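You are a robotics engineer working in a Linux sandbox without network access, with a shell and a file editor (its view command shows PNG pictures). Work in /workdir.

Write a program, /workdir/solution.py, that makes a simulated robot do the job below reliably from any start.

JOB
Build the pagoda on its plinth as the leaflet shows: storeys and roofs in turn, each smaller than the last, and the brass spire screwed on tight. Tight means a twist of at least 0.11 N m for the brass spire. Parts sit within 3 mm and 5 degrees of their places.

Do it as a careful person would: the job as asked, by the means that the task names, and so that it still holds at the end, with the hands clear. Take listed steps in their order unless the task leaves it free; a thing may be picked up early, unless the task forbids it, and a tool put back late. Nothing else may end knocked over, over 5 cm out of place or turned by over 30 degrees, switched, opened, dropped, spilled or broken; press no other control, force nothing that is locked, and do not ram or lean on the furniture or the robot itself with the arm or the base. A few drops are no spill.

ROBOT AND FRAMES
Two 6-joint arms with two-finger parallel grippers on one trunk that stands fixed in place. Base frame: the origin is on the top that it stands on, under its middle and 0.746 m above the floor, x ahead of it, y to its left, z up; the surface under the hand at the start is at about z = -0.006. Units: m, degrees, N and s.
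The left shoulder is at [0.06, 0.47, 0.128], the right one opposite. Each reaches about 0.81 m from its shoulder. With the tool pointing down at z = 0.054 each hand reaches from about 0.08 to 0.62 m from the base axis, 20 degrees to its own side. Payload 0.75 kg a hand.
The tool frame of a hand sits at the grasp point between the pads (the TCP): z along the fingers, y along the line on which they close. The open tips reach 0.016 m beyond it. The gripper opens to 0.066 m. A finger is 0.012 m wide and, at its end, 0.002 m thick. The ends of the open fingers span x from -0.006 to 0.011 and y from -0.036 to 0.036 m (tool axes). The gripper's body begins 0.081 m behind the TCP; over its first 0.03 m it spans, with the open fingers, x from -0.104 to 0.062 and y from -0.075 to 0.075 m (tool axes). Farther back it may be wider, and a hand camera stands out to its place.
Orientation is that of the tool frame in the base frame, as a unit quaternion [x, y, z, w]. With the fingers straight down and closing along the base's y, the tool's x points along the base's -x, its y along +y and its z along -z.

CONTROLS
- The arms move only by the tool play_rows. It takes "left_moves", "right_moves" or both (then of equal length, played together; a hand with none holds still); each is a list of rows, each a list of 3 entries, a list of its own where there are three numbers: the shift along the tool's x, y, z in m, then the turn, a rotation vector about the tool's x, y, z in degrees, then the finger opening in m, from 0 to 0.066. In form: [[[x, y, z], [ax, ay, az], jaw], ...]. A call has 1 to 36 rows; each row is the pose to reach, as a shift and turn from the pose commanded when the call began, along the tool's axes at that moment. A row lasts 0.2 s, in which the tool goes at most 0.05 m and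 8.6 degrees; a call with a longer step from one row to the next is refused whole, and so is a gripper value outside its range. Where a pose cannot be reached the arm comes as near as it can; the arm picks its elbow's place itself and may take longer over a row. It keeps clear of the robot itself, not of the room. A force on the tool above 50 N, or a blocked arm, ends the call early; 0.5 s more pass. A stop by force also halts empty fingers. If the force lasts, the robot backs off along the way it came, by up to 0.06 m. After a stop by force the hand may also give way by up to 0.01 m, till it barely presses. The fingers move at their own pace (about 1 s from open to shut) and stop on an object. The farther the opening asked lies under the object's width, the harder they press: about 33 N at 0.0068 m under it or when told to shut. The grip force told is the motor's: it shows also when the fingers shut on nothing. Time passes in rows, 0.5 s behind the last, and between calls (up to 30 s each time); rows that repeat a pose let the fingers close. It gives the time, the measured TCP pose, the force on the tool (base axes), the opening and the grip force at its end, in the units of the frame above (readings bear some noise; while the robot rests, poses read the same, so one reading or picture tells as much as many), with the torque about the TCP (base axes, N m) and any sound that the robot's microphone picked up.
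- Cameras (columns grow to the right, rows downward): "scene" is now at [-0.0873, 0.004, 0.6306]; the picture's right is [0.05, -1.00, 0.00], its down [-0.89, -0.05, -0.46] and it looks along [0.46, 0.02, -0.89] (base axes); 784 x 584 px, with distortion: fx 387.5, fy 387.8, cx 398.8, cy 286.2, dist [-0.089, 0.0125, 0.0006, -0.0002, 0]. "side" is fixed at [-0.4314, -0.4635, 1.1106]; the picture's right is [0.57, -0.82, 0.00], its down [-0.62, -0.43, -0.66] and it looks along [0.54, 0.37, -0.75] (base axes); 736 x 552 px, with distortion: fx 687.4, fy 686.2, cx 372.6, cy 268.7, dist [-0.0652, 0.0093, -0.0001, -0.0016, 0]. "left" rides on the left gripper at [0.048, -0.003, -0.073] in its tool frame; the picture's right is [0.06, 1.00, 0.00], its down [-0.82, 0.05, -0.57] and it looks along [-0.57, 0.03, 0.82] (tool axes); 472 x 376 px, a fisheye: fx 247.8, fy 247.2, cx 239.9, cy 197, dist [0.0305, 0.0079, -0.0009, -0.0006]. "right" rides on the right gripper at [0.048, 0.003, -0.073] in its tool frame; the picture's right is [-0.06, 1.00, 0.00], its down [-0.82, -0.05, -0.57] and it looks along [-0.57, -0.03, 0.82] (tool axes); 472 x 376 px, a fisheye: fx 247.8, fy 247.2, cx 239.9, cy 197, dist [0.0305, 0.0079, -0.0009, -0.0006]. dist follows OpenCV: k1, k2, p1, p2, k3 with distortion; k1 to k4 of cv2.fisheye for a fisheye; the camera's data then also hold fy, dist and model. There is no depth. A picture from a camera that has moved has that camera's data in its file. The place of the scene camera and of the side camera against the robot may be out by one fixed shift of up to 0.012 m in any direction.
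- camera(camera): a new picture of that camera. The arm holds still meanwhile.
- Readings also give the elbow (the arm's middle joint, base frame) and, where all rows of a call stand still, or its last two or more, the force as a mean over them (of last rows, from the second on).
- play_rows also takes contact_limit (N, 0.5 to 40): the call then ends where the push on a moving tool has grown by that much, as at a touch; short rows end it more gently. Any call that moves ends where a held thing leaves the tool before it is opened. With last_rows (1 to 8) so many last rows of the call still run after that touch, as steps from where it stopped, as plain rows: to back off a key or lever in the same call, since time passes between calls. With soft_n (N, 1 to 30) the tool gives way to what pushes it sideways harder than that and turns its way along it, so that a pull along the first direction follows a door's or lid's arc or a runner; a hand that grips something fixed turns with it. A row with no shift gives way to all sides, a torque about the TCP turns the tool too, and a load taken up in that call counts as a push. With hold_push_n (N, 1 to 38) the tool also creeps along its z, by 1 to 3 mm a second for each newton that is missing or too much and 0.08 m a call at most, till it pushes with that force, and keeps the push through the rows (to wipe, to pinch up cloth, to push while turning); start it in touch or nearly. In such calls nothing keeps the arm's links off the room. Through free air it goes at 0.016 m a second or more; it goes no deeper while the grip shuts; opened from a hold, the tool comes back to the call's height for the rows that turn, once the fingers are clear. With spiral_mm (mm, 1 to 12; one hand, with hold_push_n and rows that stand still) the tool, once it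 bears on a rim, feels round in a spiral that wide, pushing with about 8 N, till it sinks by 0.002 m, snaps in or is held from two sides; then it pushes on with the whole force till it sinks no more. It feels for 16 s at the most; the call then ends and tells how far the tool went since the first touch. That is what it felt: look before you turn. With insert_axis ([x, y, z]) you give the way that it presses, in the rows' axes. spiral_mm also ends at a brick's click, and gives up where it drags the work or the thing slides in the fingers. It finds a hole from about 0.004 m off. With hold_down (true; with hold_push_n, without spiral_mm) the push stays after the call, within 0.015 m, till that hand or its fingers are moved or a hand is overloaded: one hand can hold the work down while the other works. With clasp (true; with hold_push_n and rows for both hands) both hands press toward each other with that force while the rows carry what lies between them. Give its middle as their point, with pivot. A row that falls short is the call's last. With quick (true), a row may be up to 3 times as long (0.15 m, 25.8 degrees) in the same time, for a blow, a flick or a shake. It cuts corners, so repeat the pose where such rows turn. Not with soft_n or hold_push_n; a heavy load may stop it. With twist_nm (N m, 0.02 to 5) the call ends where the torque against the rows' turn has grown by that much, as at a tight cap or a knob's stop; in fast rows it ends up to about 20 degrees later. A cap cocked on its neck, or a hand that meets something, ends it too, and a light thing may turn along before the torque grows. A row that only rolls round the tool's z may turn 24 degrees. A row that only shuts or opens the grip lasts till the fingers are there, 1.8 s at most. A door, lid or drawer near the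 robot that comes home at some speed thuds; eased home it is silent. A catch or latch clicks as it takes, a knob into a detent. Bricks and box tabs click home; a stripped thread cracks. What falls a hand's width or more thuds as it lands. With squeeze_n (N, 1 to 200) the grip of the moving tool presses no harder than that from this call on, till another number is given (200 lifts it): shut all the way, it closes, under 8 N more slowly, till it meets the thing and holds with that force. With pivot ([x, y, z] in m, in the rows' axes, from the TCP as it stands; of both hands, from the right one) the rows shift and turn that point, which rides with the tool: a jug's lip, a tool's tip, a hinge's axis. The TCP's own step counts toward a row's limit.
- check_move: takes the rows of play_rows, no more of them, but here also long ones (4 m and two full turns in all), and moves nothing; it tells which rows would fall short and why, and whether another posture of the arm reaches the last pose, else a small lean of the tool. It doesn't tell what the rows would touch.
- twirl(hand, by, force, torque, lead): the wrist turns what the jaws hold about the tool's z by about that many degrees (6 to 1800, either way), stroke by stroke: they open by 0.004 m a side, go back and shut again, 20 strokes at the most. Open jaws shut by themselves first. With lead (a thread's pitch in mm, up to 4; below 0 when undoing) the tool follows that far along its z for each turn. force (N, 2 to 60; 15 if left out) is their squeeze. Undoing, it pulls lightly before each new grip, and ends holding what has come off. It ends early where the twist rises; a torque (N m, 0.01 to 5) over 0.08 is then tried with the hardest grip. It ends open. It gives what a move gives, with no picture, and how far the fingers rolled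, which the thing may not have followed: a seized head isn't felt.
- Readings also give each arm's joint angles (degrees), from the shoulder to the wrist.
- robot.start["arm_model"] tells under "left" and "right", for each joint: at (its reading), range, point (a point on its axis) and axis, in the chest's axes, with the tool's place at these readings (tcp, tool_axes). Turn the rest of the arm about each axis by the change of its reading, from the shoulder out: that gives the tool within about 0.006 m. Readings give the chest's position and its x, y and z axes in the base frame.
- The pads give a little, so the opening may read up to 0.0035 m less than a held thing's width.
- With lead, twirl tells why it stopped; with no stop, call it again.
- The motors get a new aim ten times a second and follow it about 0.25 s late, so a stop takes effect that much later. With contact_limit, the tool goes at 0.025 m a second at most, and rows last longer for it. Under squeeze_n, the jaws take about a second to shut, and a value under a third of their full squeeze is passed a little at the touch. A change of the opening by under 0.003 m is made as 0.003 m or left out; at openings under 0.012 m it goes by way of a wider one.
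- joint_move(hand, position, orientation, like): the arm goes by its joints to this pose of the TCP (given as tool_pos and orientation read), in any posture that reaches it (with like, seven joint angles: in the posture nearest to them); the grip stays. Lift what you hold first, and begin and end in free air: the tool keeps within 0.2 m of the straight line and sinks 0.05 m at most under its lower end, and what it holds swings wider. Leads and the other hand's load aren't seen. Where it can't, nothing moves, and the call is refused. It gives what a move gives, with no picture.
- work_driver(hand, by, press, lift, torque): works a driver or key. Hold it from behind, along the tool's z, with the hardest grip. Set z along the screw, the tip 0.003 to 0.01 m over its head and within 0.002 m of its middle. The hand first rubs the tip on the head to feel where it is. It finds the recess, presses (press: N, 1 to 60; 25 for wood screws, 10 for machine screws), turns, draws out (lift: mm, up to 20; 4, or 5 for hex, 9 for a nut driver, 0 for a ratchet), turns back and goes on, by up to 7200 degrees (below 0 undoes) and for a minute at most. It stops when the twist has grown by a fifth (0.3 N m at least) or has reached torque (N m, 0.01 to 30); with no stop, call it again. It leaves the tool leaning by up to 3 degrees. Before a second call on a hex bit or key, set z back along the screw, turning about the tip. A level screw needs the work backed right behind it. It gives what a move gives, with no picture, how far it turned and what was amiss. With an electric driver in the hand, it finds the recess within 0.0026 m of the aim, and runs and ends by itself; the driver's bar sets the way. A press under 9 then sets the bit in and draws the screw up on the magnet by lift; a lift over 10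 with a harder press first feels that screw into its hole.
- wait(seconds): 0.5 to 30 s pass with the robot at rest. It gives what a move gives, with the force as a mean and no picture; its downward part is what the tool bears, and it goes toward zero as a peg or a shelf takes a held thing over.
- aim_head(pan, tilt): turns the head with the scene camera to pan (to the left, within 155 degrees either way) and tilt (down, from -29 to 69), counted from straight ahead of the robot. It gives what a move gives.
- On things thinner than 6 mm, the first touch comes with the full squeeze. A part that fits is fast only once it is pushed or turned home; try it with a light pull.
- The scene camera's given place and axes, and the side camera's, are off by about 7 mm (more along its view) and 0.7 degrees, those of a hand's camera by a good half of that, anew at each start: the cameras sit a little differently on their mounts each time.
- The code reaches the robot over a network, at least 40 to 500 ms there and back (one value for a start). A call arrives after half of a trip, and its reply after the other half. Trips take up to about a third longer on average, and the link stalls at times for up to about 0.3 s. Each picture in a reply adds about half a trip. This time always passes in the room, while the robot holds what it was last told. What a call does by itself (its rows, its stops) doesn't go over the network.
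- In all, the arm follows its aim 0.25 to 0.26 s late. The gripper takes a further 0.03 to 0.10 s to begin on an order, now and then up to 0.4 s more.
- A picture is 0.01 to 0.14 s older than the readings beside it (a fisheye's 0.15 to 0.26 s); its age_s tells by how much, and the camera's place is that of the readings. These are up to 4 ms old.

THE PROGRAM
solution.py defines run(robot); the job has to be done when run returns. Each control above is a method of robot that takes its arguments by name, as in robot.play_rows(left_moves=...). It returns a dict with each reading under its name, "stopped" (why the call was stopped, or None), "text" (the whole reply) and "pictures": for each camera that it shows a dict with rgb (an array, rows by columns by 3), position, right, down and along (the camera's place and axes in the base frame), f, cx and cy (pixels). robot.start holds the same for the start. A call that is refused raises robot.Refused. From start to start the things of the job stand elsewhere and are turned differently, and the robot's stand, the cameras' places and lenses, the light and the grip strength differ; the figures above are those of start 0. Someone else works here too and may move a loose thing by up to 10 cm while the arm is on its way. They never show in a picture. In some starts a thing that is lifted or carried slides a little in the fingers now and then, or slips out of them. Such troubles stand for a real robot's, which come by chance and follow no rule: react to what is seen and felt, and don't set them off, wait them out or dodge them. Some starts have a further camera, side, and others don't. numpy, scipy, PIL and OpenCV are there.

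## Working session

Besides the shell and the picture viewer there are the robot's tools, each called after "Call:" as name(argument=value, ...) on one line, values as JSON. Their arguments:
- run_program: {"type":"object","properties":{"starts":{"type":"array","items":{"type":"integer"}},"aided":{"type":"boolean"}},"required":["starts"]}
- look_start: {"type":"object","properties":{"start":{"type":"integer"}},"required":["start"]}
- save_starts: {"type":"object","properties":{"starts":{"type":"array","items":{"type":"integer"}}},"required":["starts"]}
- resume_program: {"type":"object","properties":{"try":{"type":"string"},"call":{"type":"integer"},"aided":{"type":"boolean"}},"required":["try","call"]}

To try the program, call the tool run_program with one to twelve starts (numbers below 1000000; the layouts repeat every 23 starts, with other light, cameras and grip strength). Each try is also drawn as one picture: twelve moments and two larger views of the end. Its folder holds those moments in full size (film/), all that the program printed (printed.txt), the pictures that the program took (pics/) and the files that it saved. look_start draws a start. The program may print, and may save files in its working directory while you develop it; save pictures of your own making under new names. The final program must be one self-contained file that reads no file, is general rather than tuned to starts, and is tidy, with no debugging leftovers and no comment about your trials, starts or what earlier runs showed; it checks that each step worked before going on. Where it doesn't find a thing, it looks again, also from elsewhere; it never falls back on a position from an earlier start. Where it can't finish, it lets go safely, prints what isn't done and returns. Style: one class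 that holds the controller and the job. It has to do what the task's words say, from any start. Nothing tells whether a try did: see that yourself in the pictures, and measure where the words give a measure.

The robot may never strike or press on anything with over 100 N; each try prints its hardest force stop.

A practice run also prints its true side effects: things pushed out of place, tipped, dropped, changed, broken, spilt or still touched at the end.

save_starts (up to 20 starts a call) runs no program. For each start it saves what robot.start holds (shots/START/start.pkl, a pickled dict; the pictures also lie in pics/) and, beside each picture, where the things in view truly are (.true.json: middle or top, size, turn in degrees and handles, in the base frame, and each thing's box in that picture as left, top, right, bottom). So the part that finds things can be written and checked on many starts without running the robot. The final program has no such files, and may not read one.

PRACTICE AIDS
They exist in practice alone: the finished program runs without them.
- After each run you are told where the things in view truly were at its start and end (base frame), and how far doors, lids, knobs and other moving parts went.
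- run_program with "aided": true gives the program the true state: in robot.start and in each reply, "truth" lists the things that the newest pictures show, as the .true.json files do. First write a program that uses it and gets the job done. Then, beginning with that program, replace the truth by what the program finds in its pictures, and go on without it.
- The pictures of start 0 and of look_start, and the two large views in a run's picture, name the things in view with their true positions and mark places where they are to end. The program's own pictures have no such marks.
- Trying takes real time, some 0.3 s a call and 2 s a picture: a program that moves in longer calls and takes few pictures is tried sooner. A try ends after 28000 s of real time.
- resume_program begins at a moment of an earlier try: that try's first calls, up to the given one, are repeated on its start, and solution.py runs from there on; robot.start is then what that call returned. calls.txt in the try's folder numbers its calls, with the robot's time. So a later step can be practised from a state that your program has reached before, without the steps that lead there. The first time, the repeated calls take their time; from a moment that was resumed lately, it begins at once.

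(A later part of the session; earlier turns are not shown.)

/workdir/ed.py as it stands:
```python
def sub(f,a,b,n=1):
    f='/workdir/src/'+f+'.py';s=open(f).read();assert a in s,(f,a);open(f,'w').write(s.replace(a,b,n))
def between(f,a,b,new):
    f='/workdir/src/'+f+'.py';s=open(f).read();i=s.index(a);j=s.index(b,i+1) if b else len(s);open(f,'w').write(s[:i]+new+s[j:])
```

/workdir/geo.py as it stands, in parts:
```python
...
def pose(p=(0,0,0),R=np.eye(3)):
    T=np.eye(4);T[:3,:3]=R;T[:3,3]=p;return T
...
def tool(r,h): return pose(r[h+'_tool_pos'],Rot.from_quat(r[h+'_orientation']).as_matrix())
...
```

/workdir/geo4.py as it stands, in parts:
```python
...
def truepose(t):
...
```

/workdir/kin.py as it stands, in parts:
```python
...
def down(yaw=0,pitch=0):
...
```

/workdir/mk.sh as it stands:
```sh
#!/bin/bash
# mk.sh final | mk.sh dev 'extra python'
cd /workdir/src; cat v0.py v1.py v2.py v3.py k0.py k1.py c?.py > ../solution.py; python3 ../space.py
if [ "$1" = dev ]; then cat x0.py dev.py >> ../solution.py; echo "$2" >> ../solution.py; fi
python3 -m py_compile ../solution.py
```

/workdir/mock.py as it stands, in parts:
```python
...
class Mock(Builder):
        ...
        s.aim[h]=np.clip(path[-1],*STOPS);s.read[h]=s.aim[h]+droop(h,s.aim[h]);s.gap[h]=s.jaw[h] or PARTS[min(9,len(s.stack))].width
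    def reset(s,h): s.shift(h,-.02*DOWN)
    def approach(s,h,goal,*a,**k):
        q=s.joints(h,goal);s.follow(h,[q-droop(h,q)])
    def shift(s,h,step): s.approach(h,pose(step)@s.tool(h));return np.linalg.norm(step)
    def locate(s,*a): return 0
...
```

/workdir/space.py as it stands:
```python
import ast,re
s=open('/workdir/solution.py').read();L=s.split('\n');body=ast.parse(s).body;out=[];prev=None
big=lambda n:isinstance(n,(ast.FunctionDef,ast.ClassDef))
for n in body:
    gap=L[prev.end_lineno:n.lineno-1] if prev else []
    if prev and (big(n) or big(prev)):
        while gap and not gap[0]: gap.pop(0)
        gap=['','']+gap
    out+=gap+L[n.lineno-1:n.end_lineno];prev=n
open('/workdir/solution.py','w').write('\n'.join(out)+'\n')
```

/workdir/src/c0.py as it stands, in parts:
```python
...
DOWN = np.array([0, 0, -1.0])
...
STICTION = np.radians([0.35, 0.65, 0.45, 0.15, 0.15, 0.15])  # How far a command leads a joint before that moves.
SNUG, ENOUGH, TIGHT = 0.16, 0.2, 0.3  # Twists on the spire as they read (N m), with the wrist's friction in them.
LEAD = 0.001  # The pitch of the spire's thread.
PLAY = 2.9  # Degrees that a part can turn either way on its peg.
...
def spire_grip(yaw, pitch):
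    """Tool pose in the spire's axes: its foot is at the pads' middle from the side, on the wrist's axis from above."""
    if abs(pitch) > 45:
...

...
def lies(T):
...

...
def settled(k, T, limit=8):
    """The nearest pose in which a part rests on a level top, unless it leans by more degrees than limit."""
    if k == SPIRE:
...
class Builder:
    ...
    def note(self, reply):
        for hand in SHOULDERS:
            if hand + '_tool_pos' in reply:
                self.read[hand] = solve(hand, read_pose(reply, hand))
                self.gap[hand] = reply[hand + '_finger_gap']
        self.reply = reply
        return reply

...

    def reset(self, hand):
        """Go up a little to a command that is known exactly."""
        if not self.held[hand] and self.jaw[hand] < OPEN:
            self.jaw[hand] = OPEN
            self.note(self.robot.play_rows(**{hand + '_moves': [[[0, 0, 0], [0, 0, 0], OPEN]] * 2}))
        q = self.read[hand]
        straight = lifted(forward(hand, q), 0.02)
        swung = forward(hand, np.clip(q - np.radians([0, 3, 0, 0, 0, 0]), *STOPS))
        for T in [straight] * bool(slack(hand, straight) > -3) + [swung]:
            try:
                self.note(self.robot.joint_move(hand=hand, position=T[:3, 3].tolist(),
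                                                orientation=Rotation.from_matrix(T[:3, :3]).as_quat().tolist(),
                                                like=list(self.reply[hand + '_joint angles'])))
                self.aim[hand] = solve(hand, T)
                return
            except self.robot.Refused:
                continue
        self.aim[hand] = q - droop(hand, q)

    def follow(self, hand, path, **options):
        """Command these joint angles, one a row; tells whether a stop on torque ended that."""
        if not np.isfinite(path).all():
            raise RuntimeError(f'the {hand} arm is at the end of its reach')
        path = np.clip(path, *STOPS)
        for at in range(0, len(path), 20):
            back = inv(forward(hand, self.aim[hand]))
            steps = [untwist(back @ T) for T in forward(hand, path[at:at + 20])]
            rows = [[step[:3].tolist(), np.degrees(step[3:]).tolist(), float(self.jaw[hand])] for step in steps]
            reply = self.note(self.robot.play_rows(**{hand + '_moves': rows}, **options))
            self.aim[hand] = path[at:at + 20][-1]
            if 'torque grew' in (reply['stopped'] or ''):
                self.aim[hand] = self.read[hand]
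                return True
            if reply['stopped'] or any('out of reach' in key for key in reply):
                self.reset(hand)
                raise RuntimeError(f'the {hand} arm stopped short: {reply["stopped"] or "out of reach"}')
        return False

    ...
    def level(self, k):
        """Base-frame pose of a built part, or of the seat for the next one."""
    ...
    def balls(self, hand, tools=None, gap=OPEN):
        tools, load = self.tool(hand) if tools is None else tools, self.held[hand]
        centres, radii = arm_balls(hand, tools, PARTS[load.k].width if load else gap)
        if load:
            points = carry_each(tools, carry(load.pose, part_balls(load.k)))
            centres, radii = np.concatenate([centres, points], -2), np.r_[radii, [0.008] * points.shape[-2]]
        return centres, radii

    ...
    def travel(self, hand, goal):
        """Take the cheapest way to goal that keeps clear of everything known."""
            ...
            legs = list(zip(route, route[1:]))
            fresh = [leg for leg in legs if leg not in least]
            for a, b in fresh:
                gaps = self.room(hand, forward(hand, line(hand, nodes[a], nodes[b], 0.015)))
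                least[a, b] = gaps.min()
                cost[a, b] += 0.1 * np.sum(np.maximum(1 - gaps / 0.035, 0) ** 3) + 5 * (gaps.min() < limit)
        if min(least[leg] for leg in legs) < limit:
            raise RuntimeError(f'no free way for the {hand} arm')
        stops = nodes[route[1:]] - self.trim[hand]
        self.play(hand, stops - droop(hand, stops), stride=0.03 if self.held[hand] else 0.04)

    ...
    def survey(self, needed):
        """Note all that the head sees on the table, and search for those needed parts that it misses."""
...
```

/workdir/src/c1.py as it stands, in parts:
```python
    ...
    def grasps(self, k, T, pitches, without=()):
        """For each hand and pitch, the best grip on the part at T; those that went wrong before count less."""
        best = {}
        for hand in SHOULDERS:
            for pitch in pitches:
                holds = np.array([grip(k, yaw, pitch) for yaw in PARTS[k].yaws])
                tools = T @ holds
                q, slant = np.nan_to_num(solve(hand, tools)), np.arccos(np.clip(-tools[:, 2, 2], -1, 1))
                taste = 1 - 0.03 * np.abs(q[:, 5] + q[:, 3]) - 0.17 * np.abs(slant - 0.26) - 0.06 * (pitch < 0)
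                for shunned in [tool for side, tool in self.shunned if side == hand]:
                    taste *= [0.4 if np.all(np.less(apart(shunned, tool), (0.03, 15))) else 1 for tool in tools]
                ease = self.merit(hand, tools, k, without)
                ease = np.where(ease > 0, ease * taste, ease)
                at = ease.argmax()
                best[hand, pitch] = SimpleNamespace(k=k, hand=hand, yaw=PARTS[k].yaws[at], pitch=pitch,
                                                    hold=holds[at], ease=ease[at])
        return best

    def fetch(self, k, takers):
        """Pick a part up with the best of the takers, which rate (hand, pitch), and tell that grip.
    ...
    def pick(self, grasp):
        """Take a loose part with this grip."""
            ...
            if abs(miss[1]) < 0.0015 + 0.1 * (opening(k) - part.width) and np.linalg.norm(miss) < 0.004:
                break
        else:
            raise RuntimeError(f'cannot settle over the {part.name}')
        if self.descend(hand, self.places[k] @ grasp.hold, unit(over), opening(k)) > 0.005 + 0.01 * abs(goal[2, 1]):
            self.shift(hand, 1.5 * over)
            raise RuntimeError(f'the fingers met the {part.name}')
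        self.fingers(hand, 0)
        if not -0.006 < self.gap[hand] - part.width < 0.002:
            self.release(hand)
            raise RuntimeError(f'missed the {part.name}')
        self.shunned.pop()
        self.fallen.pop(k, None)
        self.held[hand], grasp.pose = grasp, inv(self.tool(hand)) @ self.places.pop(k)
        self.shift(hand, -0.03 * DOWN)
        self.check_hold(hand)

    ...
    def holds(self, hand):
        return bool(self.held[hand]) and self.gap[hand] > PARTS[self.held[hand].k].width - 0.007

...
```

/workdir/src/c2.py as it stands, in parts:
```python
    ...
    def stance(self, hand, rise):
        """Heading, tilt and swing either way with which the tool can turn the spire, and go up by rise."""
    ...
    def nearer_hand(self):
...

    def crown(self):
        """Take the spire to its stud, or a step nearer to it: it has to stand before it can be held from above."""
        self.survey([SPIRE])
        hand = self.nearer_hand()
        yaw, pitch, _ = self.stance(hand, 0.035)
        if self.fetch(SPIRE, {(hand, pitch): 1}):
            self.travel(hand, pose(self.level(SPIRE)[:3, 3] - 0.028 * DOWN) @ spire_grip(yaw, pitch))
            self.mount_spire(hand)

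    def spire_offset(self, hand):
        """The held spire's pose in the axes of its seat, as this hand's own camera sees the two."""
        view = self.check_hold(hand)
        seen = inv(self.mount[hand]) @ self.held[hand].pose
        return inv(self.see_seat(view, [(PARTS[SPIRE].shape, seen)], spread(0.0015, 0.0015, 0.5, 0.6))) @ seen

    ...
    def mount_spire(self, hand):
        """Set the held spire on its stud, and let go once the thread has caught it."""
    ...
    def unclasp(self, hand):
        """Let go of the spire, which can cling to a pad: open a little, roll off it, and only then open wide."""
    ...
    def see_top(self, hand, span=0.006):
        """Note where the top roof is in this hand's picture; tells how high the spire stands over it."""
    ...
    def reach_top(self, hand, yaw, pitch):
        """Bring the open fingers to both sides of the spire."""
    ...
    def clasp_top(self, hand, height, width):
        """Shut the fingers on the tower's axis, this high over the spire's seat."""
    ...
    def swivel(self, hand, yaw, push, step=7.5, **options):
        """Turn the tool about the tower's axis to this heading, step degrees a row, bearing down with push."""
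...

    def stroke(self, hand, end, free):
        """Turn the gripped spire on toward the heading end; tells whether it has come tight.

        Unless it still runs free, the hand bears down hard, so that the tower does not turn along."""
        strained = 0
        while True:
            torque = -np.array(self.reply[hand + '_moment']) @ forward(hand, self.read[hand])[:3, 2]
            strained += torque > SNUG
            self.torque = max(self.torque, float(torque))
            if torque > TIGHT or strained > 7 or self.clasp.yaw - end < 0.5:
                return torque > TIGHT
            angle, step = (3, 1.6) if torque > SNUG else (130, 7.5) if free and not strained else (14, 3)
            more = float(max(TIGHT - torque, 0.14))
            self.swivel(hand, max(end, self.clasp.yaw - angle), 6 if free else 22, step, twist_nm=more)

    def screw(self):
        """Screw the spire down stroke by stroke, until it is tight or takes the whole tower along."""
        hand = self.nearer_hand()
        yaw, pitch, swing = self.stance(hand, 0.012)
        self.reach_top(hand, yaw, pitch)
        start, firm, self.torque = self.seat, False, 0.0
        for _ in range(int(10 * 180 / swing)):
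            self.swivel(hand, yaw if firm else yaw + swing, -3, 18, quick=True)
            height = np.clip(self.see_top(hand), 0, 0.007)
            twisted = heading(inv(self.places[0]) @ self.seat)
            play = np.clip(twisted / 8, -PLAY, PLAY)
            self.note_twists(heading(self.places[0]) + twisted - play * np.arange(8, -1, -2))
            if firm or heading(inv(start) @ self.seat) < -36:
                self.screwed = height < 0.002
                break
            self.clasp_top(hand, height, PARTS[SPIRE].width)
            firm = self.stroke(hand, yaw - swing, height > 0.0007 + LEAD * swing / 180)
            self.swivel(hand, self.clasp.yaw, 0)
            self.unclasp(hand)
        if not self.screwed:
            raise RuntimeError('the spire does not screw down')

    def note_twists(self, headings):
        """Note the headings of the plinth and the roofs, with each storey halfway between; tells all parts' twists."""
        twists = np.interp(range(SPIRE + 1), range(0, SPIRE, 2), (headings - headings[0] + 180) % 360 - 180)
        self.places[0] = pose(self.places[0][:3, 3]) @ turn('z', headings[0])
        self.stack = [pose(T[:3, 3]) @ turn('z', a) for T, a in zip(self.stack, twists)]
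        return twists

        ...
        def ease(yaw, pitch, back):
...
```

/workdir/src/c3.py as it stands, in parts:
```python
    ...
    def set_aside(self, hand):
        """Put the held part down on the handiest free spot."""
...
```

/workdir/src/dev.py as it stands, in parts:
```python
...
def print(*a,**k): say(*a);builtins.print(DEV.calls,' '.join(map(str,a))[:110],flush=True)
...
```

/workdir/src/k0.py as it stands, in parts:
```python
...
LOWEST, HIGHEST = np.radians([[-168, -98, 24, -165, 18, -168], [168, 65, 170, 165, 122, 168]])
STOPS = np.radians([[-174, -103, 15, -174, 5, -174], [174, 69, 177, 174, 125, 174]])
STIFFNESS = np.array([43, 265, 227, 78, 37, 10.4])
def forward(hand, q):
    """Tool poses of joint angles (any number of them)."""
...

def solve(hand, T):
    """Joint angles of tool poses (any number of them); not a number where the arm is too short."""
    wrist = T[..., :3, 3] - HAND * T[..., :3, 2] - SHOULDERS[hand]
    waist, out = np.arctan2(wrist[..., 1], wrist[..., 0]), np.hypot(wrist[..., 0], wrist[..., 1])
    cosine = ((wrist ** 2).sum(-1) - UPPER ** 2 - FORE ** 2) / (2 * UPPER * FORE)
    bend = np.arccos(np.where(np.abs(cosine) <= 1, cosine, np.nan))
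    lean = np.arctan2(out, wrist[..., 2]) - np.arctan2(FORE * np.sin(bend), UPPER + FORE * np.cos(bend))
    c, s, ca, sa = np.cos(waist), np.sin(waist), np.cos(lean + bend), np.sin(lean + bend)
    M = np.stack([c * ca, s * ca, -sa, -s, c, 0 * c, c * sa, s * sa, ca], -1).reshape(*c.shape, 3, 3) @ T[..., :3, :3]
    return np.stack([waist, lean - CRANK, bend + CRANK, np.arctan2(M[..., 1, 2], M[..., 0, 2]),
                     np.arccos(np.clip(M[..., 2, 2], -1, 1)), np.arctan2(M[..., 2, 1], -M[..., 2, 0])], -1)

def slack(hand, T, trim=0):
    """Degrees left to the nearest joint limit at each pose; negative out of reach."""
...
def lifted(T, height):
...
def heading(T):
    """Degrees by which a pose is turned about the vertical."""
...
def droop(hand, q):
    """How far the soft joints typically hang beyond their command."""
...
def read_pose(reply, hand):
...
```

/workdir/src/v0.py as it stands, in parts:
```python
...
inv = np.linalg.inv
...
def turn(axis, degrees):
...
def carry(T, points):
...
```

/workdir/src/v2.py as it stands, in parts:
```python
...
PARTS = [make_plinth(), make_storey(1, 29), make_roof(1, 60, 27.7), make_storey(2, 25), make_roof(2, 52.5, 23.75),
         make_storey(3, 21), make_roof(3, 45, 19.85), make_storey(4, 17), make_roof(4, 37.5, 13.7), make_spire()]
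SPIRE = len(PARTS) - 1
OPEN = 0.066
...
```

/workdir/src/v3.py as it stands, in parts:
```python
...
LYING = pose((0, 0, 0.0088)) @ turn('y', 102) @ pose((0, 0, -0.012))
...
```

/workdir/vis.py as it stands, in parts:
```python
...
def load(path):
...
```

```bash
cd /workdir && grep -n joint_move runs/045_start216315/calls.txt; ls runs/046_start216315/*.pkl; grep -n "pick\|Trouble\|stance" runs/046_start216315/log.txt | cut -c1-170; tail -42 runs/046_start216315/log.txt | cut -c1-170; python3 t56.py 040 041 042 046
```

```text
1:1 0.9 s joint_move
7:7 7.8 s joint_move
350:350 609.4 s joint_move
runs/046_start216315/log.pkl
runs/046_start216315/state123.pkl
runs/046_start216315/state14.pkl
runs/046_start216315/state164.pkl
runs/046_start216315/state204.pkl
runs/046_start216315/state252.pkl
runs/046_start216315/state28.pkl
runs/046_start216315/state290.pkl
runs/046_start216315/state327.pkl
runs/046_start216315/state368.pkl
runs/046_start216315/state73.pkl
2:15 pick right 1 0 10 1.00 [ 93. -22. 155.  -4.  37.  18.] at [ 0.06 -0.27 -0.  ] [0. 0. 1.] t 15.8
7:27 Trouble: the right arm stopped short: stopped in row 5 (right hand): the held thing left the tool; the commanded pose is now the measured one
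9:32 pick right 1 0 10 1.00 [ 93. -20. 154.  -5.  37.  21.] at [ 0.06 -0.27 -0.  ] [0. 0. 1.] t 49.5
25:78 pick left 2 270 10 1.01 [ -5.  16. 108.  -3.  46.  13.] at [ 0.48  0.43 -0.  ] [0. 0. 1.] t 131.4
41:126 pick left 3 270 10 0.99 [-28.  -1. 134. -11.  41.  53.] at [ 0.31  0.31 -0.  ] [0. 0. 1.] t 219.1
57:169 pick left 4 270 10 0.99 [-62.  46.  55.   4.  69. -26.] at [ 0.35 -0.03 -0.  ] [0. 0. 1.] t 295.8
71:207 pick right 5 0 10 1.01 [ 52.  -9. 143.   3.  36. -14.] at [ 0.21 -0.26 -0.  ] [0. 0. 1.] t 367.2
89:256 pick left 6 270 10 0.99 [-61.   0. 131.  10.  42. -50.] at [ 0.23  0.21 -0.  ] [0. 0. 1.] t 453.9
105:294 pick left 7 0 20 1.01 [-22.  27.  93.   5.  40. -14.] at [ 0.54  0.29 -0.  ] [0. 0. 1.] t 519.7
119:330 pick right 8 0 10 0.99 [ 25.   7. 122.  10.  44. -48.] at [ 0.37 -0.3  -0.  ] [0. 0. 1.] t 584.2
135:371 stance ('right', 0.035) (np.float64(77.02350915979017), 5, 110)
136:371 pick right 9 12 78 0.73 [ 40.  26.  99.  15.  30. 125.] at [ 0.44 -0.1   0.01] [-0.98 -0.   -0.21] t 656.4
146:396 stance ('right', 0.035) (np.float64(77.0261644020395), 5, 110)
147:396 pick right 9 48 5 0.99 [41. 26. 95. -0. 54.  5.] at [ 0.41 -0.17 -0.  ] [0. 0. 1.] t 704.0
169:438 stance ('right', 0.012) (np.float64(77.0261644020395), 0, 150)
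509   swivel 213.0 22 [-1.  -0.5 -1.4] M 0.04 [0.8, 2.2, 15.9] 0.0218
510   swivel 199.0 22 [-0.8 -0.8 -1.4] M 0.07 [-0.3, 0.6, 14.8] 0.0218
511   swivel 185.0 22 [-0.5 -1.  -1.7] M 0.09 [-1.4, -1.3, 12.8] 0.0218
512   swivel 171.0 22 [-0.   0.2 -1.8] M 0.04 [0.6, 0.2, 14.4] 0.0218
513   swivel 157.0 22 [ 0.1 -0.9 -2.6] M 0.06 [-0.6, -4.0, 12.8] 0.0218
514   swivel 143.0 22 [ 0.2 -0.5 -2.6] M 0.04 [-0.2, -1.9, 13.2] 0.0215
515   swivel 129.0 22 [ 0.1 -0.4 -2.7] M 0.07 [-1.5, -2.1, 13.2] 0.0215
516   swivel 115.0 22 [ 0.1  0.  -2.7] M 0.09 [-1.0, -4.8, 11.5] 0.0215
517   swivel 101.0 22 [-0.1  0.4 -3.7] M 0.06 [0.7, 2.8, 16.9] 0.0204
518   swivel 87.0 22 [-0.3 -0.1 -3.7] M 0.02 [-1.6, -4.5, 11.9] 0.0204
519   swivel 73.0 22 [-0.5  0.3 -3.7] M 0.09 [-0.5, -2.4, 11.9] 0.0204
520   swivel 59.0 22 [-0.6  0.3 -3.8] M 0.06 [-1.8, -1.5, 11.9] 0.0204
521   swivel 45.0 22 [-0.6  0.3 -3.9] M 0.05 [-0.1, 3.4, 16.8] 0.0204
522   swivel 31.0 22 [-0.6  0.2 -3.9] M 0.05 [-0.7, -0.3, 13.3] 0.0204
523   swivel 17.0 22 [-0.8  0.7 -4. ] M 0.04 [0.4, 2.7, 16.3] 0.0204
524   swivel 3.0 22 [-0.6  0.6 -4. ] M 0.05 [0.5, 3.3, 16.5] 0.0204
525   swivel -11.0 22 [-1.1  0.2 -4. ] M 0.08 [-2.5, -3.0, 10.0] 0.0204
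526   swivel -25.0 22 [-1.1  0.3 -4. ] M 0.07 [-0.9, -1.7, 10.9] 0.0204
527   swivel -39.0 22 [-1.   0.1 -4. ] M 0.12 [-0.8, 2.4, 13.3] 0.0204
528   swivel -53.0 22 [-0.8  0.6 -4.1] M 0.20 [0.4, 4.5, 14.6] 0.0204
529   swivel -56.0 22 [-1.   0.5 -4.1] M 0.22 [-1.0, 0.1, 10.9] 0.0204
530   swivel -59.0 22 [-0.9  0.6 -4.1] M 0.22 [0.9, 4.7, 15.4] 0.0204
531   swivel -62.0 22 [-0.7  0.3 -4.1] M 0.20 [0.4, 3.6, 14.3] 0.0204
532   swivel -65.0 22 [-0.3  0.4 -4. ] M 0.31 [-0.6, 5.2, 15.9] 0.0204
533   swivel -65.0 0 [ 0.3 -0.7 -3.4] M 0.17 [-1.6, 0.3, 0.2] 0.0204
537   swivel 77.0 -3 [ 5.6 -4.5  2.3] M -0.04 [-0.8, -1.7, -2.6] 0.0659
538  top 0.42 0.74 h 1.1 [165.3 -21.5 259. ] 60.2 true [0. 0. 1.] yaw -120.0 tilt 0 roof 149.0 0 plinth 166.0 t 1004.5
540 inspect 3.47 [0. 0.] [0. 0.] 0.63 0.63 0.59 0.54 0.72 0.71 0.63 0.59 0.54 0.72 0.71 [ -2.9  -5.8  -7.8  -9.9 -12.2 -14.4 -15.5 -16.6] [-3, -6, -7, -10, -12, -14, -14,
542  top 0.64 0.77 h 1.4 [164.7 -21.1 258.1] 60.0 true [0. 0. 1.] yaw -120.0 tilt 0 roof 149.0 0 plinth 166.0 t 1016.4
543   swivel 60.0 0 [-1.3  0.9  0.5] M -0.07 [1.1, 3.4, 2.7] 0.0659
546   approach [-0.7  0.8  0.1]
548   swivel 94.9 1 [ 0.4 -0.7  2. ] M -0.05 [-1.5, -4.5, -0.7] 0.027
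549   swivel 61.0 1 [ 0.4 -0.9 -0.1] M 0.06 [0.1, -1.9, -2.2] 0.027
550   swivel 89.7 1 [ 0.6 -0.7  0. ] M -0.03 [0.0, 0.8, -1.5] 0.027
551   swivel 66.2 1 [ 0.9 -1.8  1.1] M 0.02 [-1.4, -4.5, -3.9] 0.027
552   swivel 84.5 1 [0.7 0.7 1.6] M -0.05 [-0.7, 1.5, -1.1] 0.027
553   swivel 71.4 1 [ 0.1 -0.3  1.6] M 0.04 [0.1, -0.6, -1.0] 0.027
554   swivel 79.2 1 [-0.5  0.1  1.5] M -0.03 [0.3, 1.8, 0.7] 0.027
555   swivel 76.6 1 [ 0.1 -0.   0.3] M 0.06 [2.1, 4.1, 1.2] 0.027
559 inspect 0.61 [-0.81 -0.02] [-1.  1.] 0.65 0.68 0.52 0.46 0.67 0.71 0.69 0.52 0.47 0.68 0.71 [-0.6 -1.2 -0.5  0.2  0.2  0.2 -0.4 -1.1] [-2, 0, 0, 1, 0, 0, 0, 0] true [
559 The pagoda is built; the twist on the spire read 0.32 N m.
559 end 1055.0
041_start173 pitch 0 h 0.2 sink -2.1 clear 0.2 gap 0.0207 0:.18 3:.25 6:.25 9:.33
041_start207 pitch 0 h -0.5 sink -2.6 clear -0.5 gap 0.0205 0:.19 3:.20 6:.24 9:.22 12:.23 15:.26 18:.26 21:.32
041_start208 pitch 0 h -0.1 sink -2.5 clear -0.4 gap 0.0205 0:.18 3:.16 6:.22 9:.21 12:.20 15:.26 18:.24 21:.31
041_start209 pitch 0 h -0.1 sink -2.5 clear -0.4 gap 0.0204 0:.32
041_start210 pitch 0 h 0.2 sink -0.6 clear 1.7 gap 0.0221 0:.19 3:.18 6:.15 27:.41
041_start211 pitch 0 h -0.6 sink -3.4 clear -1.3 gap 0.0203 0:.14 28:.19 31:.20 34:.20 37:.25 40:.26 43:.27 46:.28 49:.32
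041_start212 pitch 0 h -0.0 sink -2. clear 0.1 gap 0.0205 0:.15 28:.20 31:.22 34:.23 37:.26 40:.31
041_start213 pitch 0 h -0.3 sink -2.4 clear -0.3 gap 0.0215 0:.14 28:.18 31:.18 34:.19 37:.23 40:.25 43:.29 46:.34
041_start214 pitch 0 h 0.2 sink -2.6 clear -0.3 gap 0.0221 0:.19 3:.25 6:.29 9:.31
041_start215 pitch 0 h 0.0 sink -2. clear 0.1 gap 0.0205 0:.25 3:.29 6:.37
041_start216 pitch 0 h 0.5 sink -3.9 clear -1.3 gap 0.0205 0:.20 3:.19 6:.20 30:.33
041_start217 pitch 5 h 0.2 sink -2.1 clear 0.2 gap 0.0205 0:.15 14:.22 17:.24 20:.25 23:.29 26:.32
042_start218 pitch 0 h 0.6 sink -0.7 clear 2.0 gap 0.0206 0:.23 3:.24 6:.29 9:.31 12:.32
042_start219 pitch 0 h 0.2 sink -2.5 clear -0.2 gap 0.0206 0:.15 14:.14 42:.16 56:.16 70:.22 73:.26 76:.26 79:.27 82:.32
042_start220 pitch 0 h 0.4 sink -1.6 clear 0.9 gap 0.0209 0:.15 17:.56
042_start221 pitch 20 h 0.2 sink -0.6 clear 1.7 gap 0.0213 0:.13 26:.50
042_start222 pitch 25 h 0.2 sink -2.6 clear -0.3 gap 0.0208 0:.15 14:.19 17:.27 20:.28 23:.35
042_start223 pitch 0 h -0.5 sink -3. clear -0.9 gap 0.0216 28:.14 42:.22 45:.25 48:.24 51:.25 54:.28 57:.26 60:.29 63:.30
042_start224 pitch 20 h 0.4 sink -0.7 clear 1.8 gap 0.0219 0:.22 3:.17 9:.20 12:.29 15:.21 18:.29 21:.38
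042_start225 pitch 5 h 0.5 sink -1.2 clear 1.4 gap 0.0218 0:.16 3:.20 6:.19 9:.23 12:.26 15:.28 18:.33
042_start226 pitch 0 h -0.6 sink -2.8 clear -0.7 gap 0.0213 0:.26 3:.35
042_start227 pitch 10 h 0.9 sink -2.9 clear 0.1 gap 0.0205 0:.22 6:.39
042_start228 pitch 25 h 0.0 sink -1.5 clear 0.6 gap 0.0211 0:.33
042_start229 pitch 30 h 0.1 sink -2.2 clear 0.0 gap 0.0212 0:.29 3:.26 6:.36
046_start105101 pitch 20 h 0.2 sink -2.7 clear -0.4 gap 0.022 14:.04 28:.08 42:.04 56:0.00 70:.09 84:.10 98:.19 101:.13 115:.32
046_start216315 pitch 0 h 1.5 sink -4. clear -0.4 gap 0.0204 210:.05 224:.08 238:.07 252:.12 266:.20 269:.22 272:.22 275:.20 278:.31
```

```bash
cd /workdir && cat > e.py <<'E'
from ed import *
between('c2','    def stroke(self','    def note_twists','''    def stroke(self, hand, end, free):
        """Turn the gripped spire on toward the heading end; tells the greatest twist that it took.

        Unless it still runs free, the hand bears down hard, so that the tower does not turn along. The pads then
        creep down the spire, and the stroke ends before they rub on the roof."""
        lowest, torques = (self.seat @ spire_grip(0, self.clasp.pitch))[2, 3] - 0.001, [0.0]
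        while self.tool(hand)[2, 3] > lowest:
            torque = float(-np.array(self.reply[hand + '_moment']) @ forward(hand, self.read[hand])[:3, 2])
            torques.append(torque)
            strained = np.sum(np.greater(torques, SNUG))
            if torque > TIGHT or strained > 7 or self.clasp.yaw - end < 0.5:
                break
            angle, step = (3, 1.6) if torque > SNUG else (130, 7.5) if free and not strained else (14, 3)
            more = max(TIGHT - torque, 0.14)
            self.swivel(hand, max(end, self.clasp.yaw - angle), 6 if free else 22, step, twist_nm=more)
        return max(torques)

    def screw(self):
        """Screw the spire down stroke by stroke, until it is tight or takes the whole tower along.

        A firm stroke is repeated unless its twist was ample and the spire is plainly down."""
        hand = self.nearer_hand()
        yaw, pitch, swing = self.stance(hand, 0.012)
        self.reach_top(hand, yaw, pitch)
        start, firm = self.seat, []
        for _ in range(int(10 * 180 / swing) + 8):
            self.swivel(hand, yaw + (min(swing, 40) if firm else swing), -3, 18, quick=True)
            height, self.torque = np.clip(self.see_top(hand), 0, 0.007), max(firm, default=0.0)
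            twisted = heading(inv(self.places[0]) @ self.seat)
            play = np.clip(twisted / 8, -PLAY, PLAY)
            self.note_twists(heading(self.places[0]) + twisted - play * np.arange(8, -1, -2))
            if len(firm) + (self.torque > TIGHT) + (height < 0.0005) > 2 or heading(inv(start) @ self.seat) < -36:
                self.screwed = height < (0.002 if len(firm) > 1 else 0.001)
                break
            free = height > 0.0007 + LEAD * swing / 180
            self.clasp_top(hand, height + (0 if free else 0.0025), PARTS[SPIRE].width)
            torque = self.stroke(hand, yaw - swing, free)
            firm = firm + [torque] if torque > ENOUGH else []
            self.swivel(hand, self.clasp.yaw, 0)
            self.unclasp(hand)
        if not self.screwed:
            raise RuntimeError('the spire does not screw down')

''')
sub('k0','def solve(hand, T):\n    """Joint angles of tool poses (any number of them); not a number where the arm is too short."""',
 'def solve(hand, T, reached=False):\n    """Joint angles of tool poses (any number of them); not a number where the arm is too short, unless it is there."""')
sub('k0',"    bend = np.arccos(np.where(np.abs(cosine) <= 1, cosine, np.nan))","    bend = np.arccos(np.minimum(cosine, 0.993) if reached else np.where(np.abs(cosine) <= 1, cosine, np.nan))")
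sub('k0','[-174, -103, 15,','[-174, -103, 17,')
sub('c0','solve(hand, read_pose(reply, hand))','solve(hand, read_pose(reply, hand), reached=True)')
between('c0','    def reset(self','    def follow(self','''    def command(self, hand, q):
        """Command joint angles outright, whereas rows count from the last command; tells whether the arm went there."""
        T = forward(hand, np.clip(q, *STOPS))
        try:
            self.note(self.robot.joint_move(hand=hand, position=T[:3, 3].tolist(),
                                            orientation=Rotation.from_matrix(T[:3, :3]).as_quat().tolist(),
                                            like=list(self.reply[hand + '_joint angles'])))
        except self.robot.Refused:
            return False
        self.aim[hand] = self.read[hand] if self.reply['stopped'] else solve(hand, T)
        return True

    def reset(self, hand):
        """Go up a little to a command that is known exactly."""
        if not self.held[hand] and self.jaw[hand] < OPEN:
            self.jaw[hand] = OPEN
            self.note(self.robot.play_rows(**{hand + '_moves': [[[0, 0, 0], [0, 0, 0], OPEN]] * 2}))
        q = self.read[hand]
        straight = lifted(forward(hand, q), 0.02)
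        ways = [solve(hand, straight)] * bool(slack(hand, straight) > -3) + [q - np.radians([0, 3, 0, 0, 0, 0])]
        if not any(self.command(hand, way) for way in ways):
            self.aim[hand] = q - droop(hand, q)

''')
sub('c0',"""        stops = nodes[route[1:]] - self.trim[hand]
""","""        stops, here = nodes[route[1:]] - self.trim[hand], self.read[hand] - droop(hand, self.read[hand])
        if np.any(np.abs(self.aim[hand] - here) > STICTION + np.radians(0.5)):  # Rows can fall a little short untold.
            self.command(hand, here)
""")
E
python3 e.py && python3 - <<'E'
# typical lag at looks
from lib import *
L=[]
for f in glob.glob('runs/04[126]*/log.pkl'):
    for e in pickle.load(open(f,'rb')):
        if e[1]=='look':
            s=e[3]
            for h in s['aim']:
                L.append(np.degrees(s['aim'][h]+droop(h,s['read'][h])-s['read'][h]))
L=np.array(L);print(len(L));print(np.percentile(L,[.5,5,50,95,99.5],axis=0));print((np.abs(L)>np.degrees(STICTION)+.5).mean(0),(np.abs(L)>np.degrees(STICTION)+.5).any(1).mean())
E
```

```text
7166
[[-1.16 -1.56 -2.35 -1.32 -1.16 -1.23]
 [-0.63 -0.96 -1.1  -0.65 -0.63 -0.66]
 [-0.01  0.06 -0.01 -0.   -0.04 -0.  ]
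 [ 0.66  0.91  0.9   0.46  0.55  0.8 ]
 [ 1.16  1.72  1.87  0.82  0.98  1.42]]
[0.05 0.05 0.13 0.07 0.07 0.13] 0.31509907898409156
```

```bash
cd /workdir && python3 - <<'E'
from lib import *
np.set_printoptions(precision=1,linewidth=250)
for f in sorted(glob.glob('runs/04[26]*/log.pkl')):
    L=[e for e in pickle.load(open(f,'rb')) if e[1]=='look' and e[2]=='scene']
    for h in ('left','right'):
        print(f[5:-8],h[0],*[np.degrees(e[3]['aim'][h]+droop(h,e[3]['read'][h])-e[3]['read'][h]) for e in (L[0],L[len(L)//3],L[2*len(L)//3],L[-1])])
E
```

```text
042_start218 l [ 0.4 -0.4  0.3  0.1  0.   0.6] [ 0.1 -0.2  0.2  0.2  0.3  0.2] [-0.   0.  -0.  -0.   0.3 -0. ] [ 0.2 -0.5  0.4  0.1 -0.   0.5]
042_start218 r [-0.1 -0.4  0.4 -0.2 -0.3  0. ] [-0.3 -0.  -0.1  0.1  0.3 -0.3] [-0.3 -0.4  0.5  0.1  0.1 -0.3] [-0.3 -0.3  0.5  0.2 -0.   0.1]
042_start219 l [ 0.5 -0.5  0.4  0.2 -0.1  0.2] [ 0.4  0.3 -0.2 -0.2  0.1  0.2] [0.4 0.2 0.2 0.1 0.3 0.1] [ 0.4  0.3  0.  -0.1  0.3  0.3]
042_start219 r [-0.2 -0.5  0.6 -0.1 -0.4 -0.3] [-0.2 -0.1 -0.6  0.  -0.1 -0.2] [-0.6 -0.3  0.1  0.1  0.3  0. ] [-0.1 -0.1  0.3  0.2 -0.4 -0.1]
042_start220 l [ 0.5 -0.5  0.5  0.  -0.3  0.5] [ 0.2 -0.3  0.5  0.   0.  -0.1] [ 0.2  0.2 -0.2 -0.1 -0.2 -0.1] [-0.9  0.5 -0.5  1.3  0.5 -1. ]
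042_start220 r [-0.2 -0.   0.4 -0.2 -0.3 -0. ] [-0.5 -0.1  0.   0.   0.4  0.2] [-0.4  0.  -1.1  0.1  0.5 -0.2] [-0.4  0.3 -0.6  0.1  0.6  0.2]
042_start221 l [ 0.3  0.1  0.2 -0.1 -0.3  0.2] [ 0.2 -0.2  0.1 -0.   0.1 -0.5] [ 0.6 -0.3 -0.5 -0.2  0.   0.7] [-0.   0.1 -0.4  0.1  0.5 -0. ]
042_start221 r [-0.5 -0.2  0.5 -0.1 -0.4 -0.6] [-0.3 -0.  -0.7  0.1  0.1 -0.2] [-0.2 -0.2 -0.6  0.1  0.1  0.4] [ 1.4 -0.4  0.5 -1.5  0.5  1.7]
042_start222 l [-0.4 -0.5  0.8  0.1 -0.6 -0.2] [ 0.4  0.2 -0.9  0.   0.4 -0.1] [ 0.5 -0.5  0.2 -0.2  0.3  0.3] [-0.2 -0.2  0.3 -0.1  0.2 -0.2]
042_start222 r [-0.3 -0.3  0.2 -0.1 -0.1 -0.2] [-1.1 -0.1 -0.3  0.2 -0.3 -0. ] [-0.5 -0.6  0.5 -0.2 -0.4  0.2] [-1.1 -1.3 -0.7 -0.  -0.3 -1.3]
042_start223 l [-0.  -0.2  0.   0.2 -0.1  0.3] [ 0.8 -0.5  0.7 -0.1 -0.3  0.4] [ 1.  -0.2 -0.3 -0.2  0.4  1. ] [ 1.1 -0.2 -0.3 -0.3  0.4  1. ]
042_start223 r [ 0.  -0.1  0.2 -0.1 -0.3 -0.2] [ 0.3 -0.3 -0.4  0.2 -0.   0.3] [-0.3 -0.3  0.2  0.1  0.4  0.3] [-0.6 -0.2  0.4 -0.  -0.1 -0.3]
042_start224 l [ 0.2 -0.5  1.1  0.  -0.8  0.4] [ 0.1 -0.1 -0.9  0.2  0.3 -0.3] [ 0.2 -0.  -0.1 -0.1  0.3  0.2] [-0.   0.  -0.2 -0.1  0.3 -0. ]
042_start224 r [-0.6 -0.4  0.7 -0.  -0.4 -0.4] [-0.7 -0.9  1.2 -0.3 -0.1  0.6] [-0.1 -0.3  0.4 -0.2  0.2  1.2] [-0.5 -1.2  1.1 -0.1 -0.   0.7]
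042_start225 l [ 0.5 -0.5  0.4  0.  -0.1  0.2] [ 0.   0.  -0.8  0.2  0.2 -0.3] [ 0.3 -0.4  0.6 -0.  -0.2 -0.3] [ 0.5 -0.4  0.3 -0.  -0.3  0.5]
042_start225 r [-0.1 -0.1  0.1 -0.  -0.2  0. ] [-0.2 -0.4  0.7 -0.2 -0.3  0. ] [-0.1 -0.  -1.1  0.1  0.4 -0.4] [-0.1  0.  -0.9  0.1  0.3 -0.4]
042_start226 l [ 0.3 -0.4  0.6  0.  -0.4  0.3] [ 0.5 -0.3  0.5 -0.2  0.1 -0.2] [ 0.7 -0.3  0.5 -0.1 -0.2  0. ] [ 1.2 -0.7  1.  -0.2 -0.4  0.6]
042_start226 r [-0.4 -0.4  0.6 -0.  -0.3 -0.6] [-0.3  0.   0.2  0.1  0.3 -0.2] [-0.5 -0.4  0.5  0.1  0.3  0.3] [-0.6 -0.3 -0.4  0.4  0.2 -0.6]
042_start227 l [ 0.4  0.1  0.3  0.  -0.3  0.4] [ 0.5 -0.1  0.3 -0.2 -0.  -0.3] [ 0.2 -0.1  0.3 -0.1 -0.2 -0.4] [-1.4  0.2 -0.2  1.5  0.5 -1.7]
042_start227 r [-0.5 -0.1 -0.  -0.1  0.3 -0.4] [-0.3 -0.5 -0.2  0.  -0.2  0.4] [-0.6 -0.1  0.3  0.1 -0.1 -0.1] [-0.1  0.  -0.3 -0.1  0.3  0.2]
042_start228 l [ 0.3 -0.5  0.7  0.1 -0.2  0.3] [ 0.6 -0.9  1.1  0.  -0.3  0.1] [ 1.1 -0.8  1.  -0.   0.   0.3] [ 1.1 -0.8  0.9 -0.   0.   0.3]
042_start228 r [ 0.3 -0.1  0.1 -0.1 -0.   0.1] [-0.2 -0.2  0.4 -0.1 -0.   0.4] [-0.3  0.1  0.1  0.1  0.2 -0.3] [-0.3 -0.3  0.2  0.2  0.2 -0.2]
042_start229 l [ 0.1 -0.3  0.8  0.2 -0.4 -0.1] [-0.1 -0.4  0.  -0.   0.4 -0.6] [ 0.1 -0.6  0.6  0.1  0.2 -0.3] [ 0.4 -0.6  1.   0.2 -0.5 -0. ]
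042_start229 r [-0.5 -0.3  0.3 -0.1  0.1 -0.3] [-0.3  0.1 -0.1  0.1  0.2  0.3] [-1.5 -0.2  0.5  0.2 -0.1 -0.9] [-0.9 -0.4  0.6  0.2  0.1 -0.5]
046_start105101 l [ 0.2 -0.5  0.6  0.2 -0.2  0.1] [ 0.3 -0.2  0.3  0.2 -0.1  0.5] [ 0.3 -0.3  0.3  0.1  0.2  0.4] [ 0.2 -0.3  0.3  0.1  0.1  0.3]
046_start105101 r [-0.3 -0.5  0.6 -0.2 -0.4 -0.1] [-0.4 -0.2  0.4  0.2  0.  -0.5] [-0.8 -0.2  0.5  0.2 -0.  -0.2] [-0.3 -0.1  0.3 -0.1 -0.   0.3]
046_start216315 l [ 0.7 -0.  -0.3  0.1  0.6  0.8] [ 0.3 -0.4  0.2  0.3  0.4 -0.1] [ 1.2 -0.6  0.2  0.2  0.8  0.9] [ 0.7  0.2 -0.8  0.2  0.6  0.6]
046_start216315 r [-0.6 -0.7  1.  -0.2 -0.5 -0.3] [ 0.1  0.2 -0.8  0.2  0.2 -0.1] [-0.6  0.   0.1 -0.1 -0.  -0.1] [-0.6 -0.4  0.6  0.1  0.2 -0.3]
```

```bash
cd /workdir && sed -i 's/    def reset(s,h): s.shift(h,-.02\*DOWN)/&\n    def command(s,h,q): pass/; s/def shift(s,h,step)/def shift(s,h,step,**k)/' mock.py && cat > t57.py <<'E'
from mock import *
import lib
b=Mock(0,np.random.default_rng(0))
st=pickle.load(open('runs/046_start216315/state368.pkl','rb'))[0]
for k in ('leaflet','table','stack','places','trim'): setattr(b,k,st[k])
foot=b.leaflet.pose@inv(turn('y', 18) @ pose((0.03, 0, 0.135)))
print(foot[:3,3],heading(foot))
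def best(T,up=0):
    g=max(b.grasps(9,T@pose((0,0,up)),PARTS[9].pitches).values(),key=lambda g:g.ease);return g
for yaw in (126,-54,-144,36,-126):
    T=settled(9,truepose(dict(name='spire',centre=[.472,-.145,.002],yaw=yaw,tilt=102)))
    print(yaw,carry(inv(foot),T[:3,3])*1e3,[(g.hand,g.yaw,g.pitch,round(g.ease,2)) for g in (best(T),best(T,.022))])
op=lib.opening
for side in (0,-.17):
  for d in (.013,.025,.04,.06):
    row=[]
    for a in range(0,360,30):
        T=foot@pose((-d,side,0))@turn('z',a)@LYING
        if carry(inv(foot)@T,(0,0,.055))[0]>0: row.append('     -      ');continue
        lib.opening=op;e=[best(T).ease,best(T,.022).ease];lib.opening=lambda k:.025;e.append(best(T,.022).ease)
        row.append('%3d %3d %3d '%tuple(np.array(e)*100))
    print(side,d,'|'.join(row))
E
python3 t57.py
```

```text
[0.54 0.01 0.  ] -15.999999999999996
126 [   2.34 -188.42    7.72] [('right', 324, 114, np.float64(0.0)), ('right', 336, 90, np.float64(0.39))]
-54 [ -40.06 -155.3     7.72] [('right', 12, 114, np.float64(0.63)), ('right', 204, -114, np.float64(0.14))]
-144 [  -2.3  -150.66    7.72] [('right', 216, -102, np.float64(0.0)), ('right', 24, 90, np.float64(0.25))]
36 [ -35.42 -193.05    7.72] [('right', 348, 114, np.float64(0.46)), ('right', 336, 138, np.float64(0.07))]
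-126 [  -9.66 -146.58    7.72] [('right', 216, -102, np.float64(0.0)), ('right', 204, -78, np.float64(0.11))]
0 0.013      -      |     -      |     -      |  0   0   7 |  0  26  40 | 20  60  69 | 36  91  91 | 21  63  72 |  0  27  42 |  0   0   7 |     -      |     -      
0 0.025      -      |     -      | 38   2  19 | 29  24  43 | 33  53  70 | 45  87  93 | 70  92  92 | 48  90  90 | 35  51  68 | 29  24  43 | 38   2  19 |     -      
0 0.04      -      | 90  43  53 | 76  43  58 | 57  54  55 | 69  89  89 | 87  93  94 | 91  93  93 | 90  90  90 | 67  86  89 | 55  51  51 | 78  44  59 | 99  43  54 
0 0.06  98  98  98 | 96  93  93 | 95  92  95 | 92  90  90 | 92  93  93 | 94  95  95 | 93  93  93 | 92  92  92 | 92  93  93 | 93  93  93 | 99  94  94 |100  99  99 
-0.17 0.013      -      |     -      |     -      |  0   0   7 |  0  28  43 | 21  64  73 | 37  92  92 | 21  62  71 |  0  26  40 |  0   0   7 |     -      |     -      
-0.17 0.025      -      |     -      | 39   2  19 | 29  25  44 | 36  55  73 | 49  91  96 | 71  95  95 | 47  88  93 | 33  52  70 | 27  23  41 | 37   2  18 |     -      
-0.17 0.04      -      | 98  44  54 | 79  44  60 | 61  57  57 | 72  93  93 | 91  96  97 | 94  95  95 | 88  93  93 | 69  90  93 | 58  53  57 | 74  42  57 | 95  43  52 
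-0.17 0.06  97  96  96 | 98  97  98 |100  96  96 | 94  94  94 | 95  98  98 | 97  97  97 | 95  95  95 | 93  94  94 | 93  95  95 | 89  89  89 | 94  90  90 | 95  95  95 
```

```bash
cd /workdir && ./mk.sh dev "
VERBOSE=True
RESUME='/workdir/runs/046_start216315/state368.pkl'
def MAIN(b):
    b.note(b.robot.start);b.head=(1,1);b.fallen[9]=b.places.pop(9);b.troubles=10
    for h in SHOULDERS: b.jaw[h]=0;b.reset(h)
    b.build()
"
```

```text
(no output)
```

Call:
resume_program(try="045_start216315", call=350, aided=true)

```text
start 216315: the program ran to its end; ended at 670 s after 31 calls; force stops 0; side effects: none; picture: runs/047_start216315/film.png
truly, at the start (base frame, m): pagoda plinth middle [0.163, -0.02, 0.014], turned 166.0 degrees; largest pagoda storey middle [0.06, -0.274, 0.014], turned 168.0 degrees; largest pagoda roof middle [0.477, 0.429, 0.013], turned 164.0 degrees; second largest pagoda storey middle [0.312, 0.31, 0.014], turned 17.0 degrees; second largest pagoda roof middle [0.349, -0.035, 0.013], turned 53.0 degrees; second smallest pagoda storey middle [0.214, -0.262, 0.014], turned 155.0 degrees; second smallest pagoda roof middle [0.227, 0.208, 0.013], turned 72.0 degrees; smallest pagoda storey middle [0.543, 0.29, 0.014], turned 79.0 degrees; smallest pagoda roof middle [0.371, -0.3, 0.012], turned 157.0 degrees; brass spire middle [0.446, -0.126, 0.002], turned -88.0 degrees; pagoda leaflet middle [0.631, -0.016, 0.126], turned -106.0 degrees
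truly, at the end (base frame, m): pagoda plinth middle [0.163, -0.02, 0.014], turned 166.0 degrees; largest pagoda storey middle [0.163, -0.02, 0.045], turned 166.0 degrees; largest pagoda roof middle [0.163, -0.02, 0.074], turned 76.0 degrees; second largest pagoda storey middle [0.163, -0.02, 0.103], turned -14.0 degrees; second largest pagoda roof middle [0.163, -0.02, 0.132], turned -13.0 degrees; second smallest pagoda storey middle [0.162, -0.019, 0.161], turned 167.0 degrees; second smallest pagoda roof middle [0.162, -0.019, 0.19], turned -13.0 degrees; smallest pagoda storey middle [0.163, -0.018, 0.219], turned -13.0 degrees; smallest pagoda roof middle [0.163, -0.018, 0.247], turned 167.0 degrees; brass spire middle [0.472, -0.145, 0.002], turned 126.0 degrees; notebook middle [0.521, -0.6, 0.0], turned -107.0 degrees
379 Trouble: the spire needs another grip
382 Trouble: no hand can take the spire
386 Trouble: the spire needs another grip
390 Trouble: no hand can take the spire
395 Trouble: the spire needs another grip
399 Trouble: no hand can take the spire
399 Not done: the spire is not set, the spire is not tight.
```

```bash
cd /workdir && cat > e.py <<'E'
from ed import *
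sub('c0','PARTS[load.k].width if load else gap','load.width if load else gap')
sub('c1',"hold=holds[at], ease=ease[at])","hold=holds[at], width=PARTS[k].width, ease=ease[at])")
sub('c1',"self.gap[hand] - part.width < 0.002","self.gap[hand] - grasp.width < 0.002")
sub('c1',"PARTS[self.held[hand].k].width - 0.007","self.held[hand].width - 0.007")
between('c2','    def crown(self','    def spire_offset','''    def free_spire(self):
        """If the fingers have no room at the lying spire's foot, carry it off by its shaft; tells whether they did."""
        up, place = pose((0, 0, 0.022)), self.places[SPIRE]
        foot, shaft = (max(self.grasps(SPIRE, T, PARTS[SPIRE].pitches).values(), key=lambda grasp: grasp.ease)
                       for T in (place, place @ up))
        if not lies(place) or max(foot.ease, 0) > min(0.2, shaft.ease - 0.05):
            return False
        shaft.hold, shaft.width = up @ shaft.hold, 0.014
        self.pick(shaft)
        self.set_aside(shaft.hand)
        return True

    def crown(self):
        """Take the spire to its stud, or a step nearer to it: it has to stand before it can be held from above."""
        self.survey([SPIRE])
        hand = self.nearer_hand()
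        yaw, pitch, _ = self.stance(hand, 0.035)
        if not self.free_spire() and self.fetch(SPIRE, {(hand, pitch): 1}):
            self.travel(hand, pose(self.level(SPIRE)[:3, 3] - 0.028 * DOWN) @ spire_grip(yaw, pitch))
            self.mount_spire(hand)

''')
E
python3 e.py && ./mk.sh dev "
VERBOSE=True
RESUME='/workdir/runs/046_start216315/state368.pkl'
def MAIN(b):
    b.note(b.robot.start);b.head=(1,1);b.fallen[9]=b.places.pop(9);b.troubles=10
    for h in SHOULDERS: b.jaw[h]=0;b.reset(h)
    b.build()
"
```

```text
(no output)
```

Call:
resume_program(try="045_start216315", call=350, aided=true)

```text
start 216315: the program ran to its end; ended at 749 s after 62 calls; force stops 0; side effects: none; picture: runs/048_start216315/film.png
truly, at the start (base frame, m): pagoda plinth middle [0.163, -0.02, 0.014], turned 166.0 degrees; largest pagoda storey middle [0.06, -0.274, 0.014], turned 168.0 degrees; largest pagoda roof middle [0.477, 0.429, 0.013], turned 164.0 degrees; second largest pagoda storey middle [0.312, 0.31, 0.014], turned 17.0 degrees; second largest pagoda roof middle [0.349, -0.035, 0.013], turned 53.0 degrees; second smallest pagoda storey middle [0.214, -0.262, 0.014], turned 155.0 degrees; second smallest pagoda roof middle [0.227, 0.208, 0.013], turned 72.0 degrees; smallest pagoda storey middle [0.543, 0.29, 0.014], turned 79.0 degrees; smallest pagoda roof middle [0.371, -0.3, 0.012], turned 157.0 degrees; brass spire middle [0.446, -0.126, 0.002], turned -88.0 degrees; pagoda leaflet middle [0.631, -0.016, 0.126], turned -106.0 degrees
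truly, at the end (base frame, m): pagoda plinth middle [0.163, -0.02, 0.014], turned 166.0 degrees; largest pagoda storey middle [0.163, -0.02, 0.045], turned 166.0 degrees; largest pagoda roof middle [0.163, -0.02, 0.074], turned 76.0 degrees; second largest pagoda roof middle [0.163, -0.02, 0.132], turned -13.0 degrees; second smallest pagoda roof middle [0.162, -0.019, 0.19], turned -13.0 degrees; smallest pagoda storey middle [0.163, -0.018, 0.219], turned -13.0 degrees; smallest pagoda roof middle [0.163, -0.018, 0.247], turned 167.0 degrees; brass spire middle [0.472, -0.145, 0.002], turned 126.0 degrees; notebook middle [0.521, -0.6, 0.0], turned -107.0 degrees
379 Trouble: the spire needs another grip
391 Trouble: the fingers met the spire
408 Trouble: the fingers met the spire
421 Trouble: the fingers met the spire
424 Trouble: no hand can take the spire
428 Trouble: the spire needs another grip
430 Not done: the spire is not set, the spire is not tight.
```

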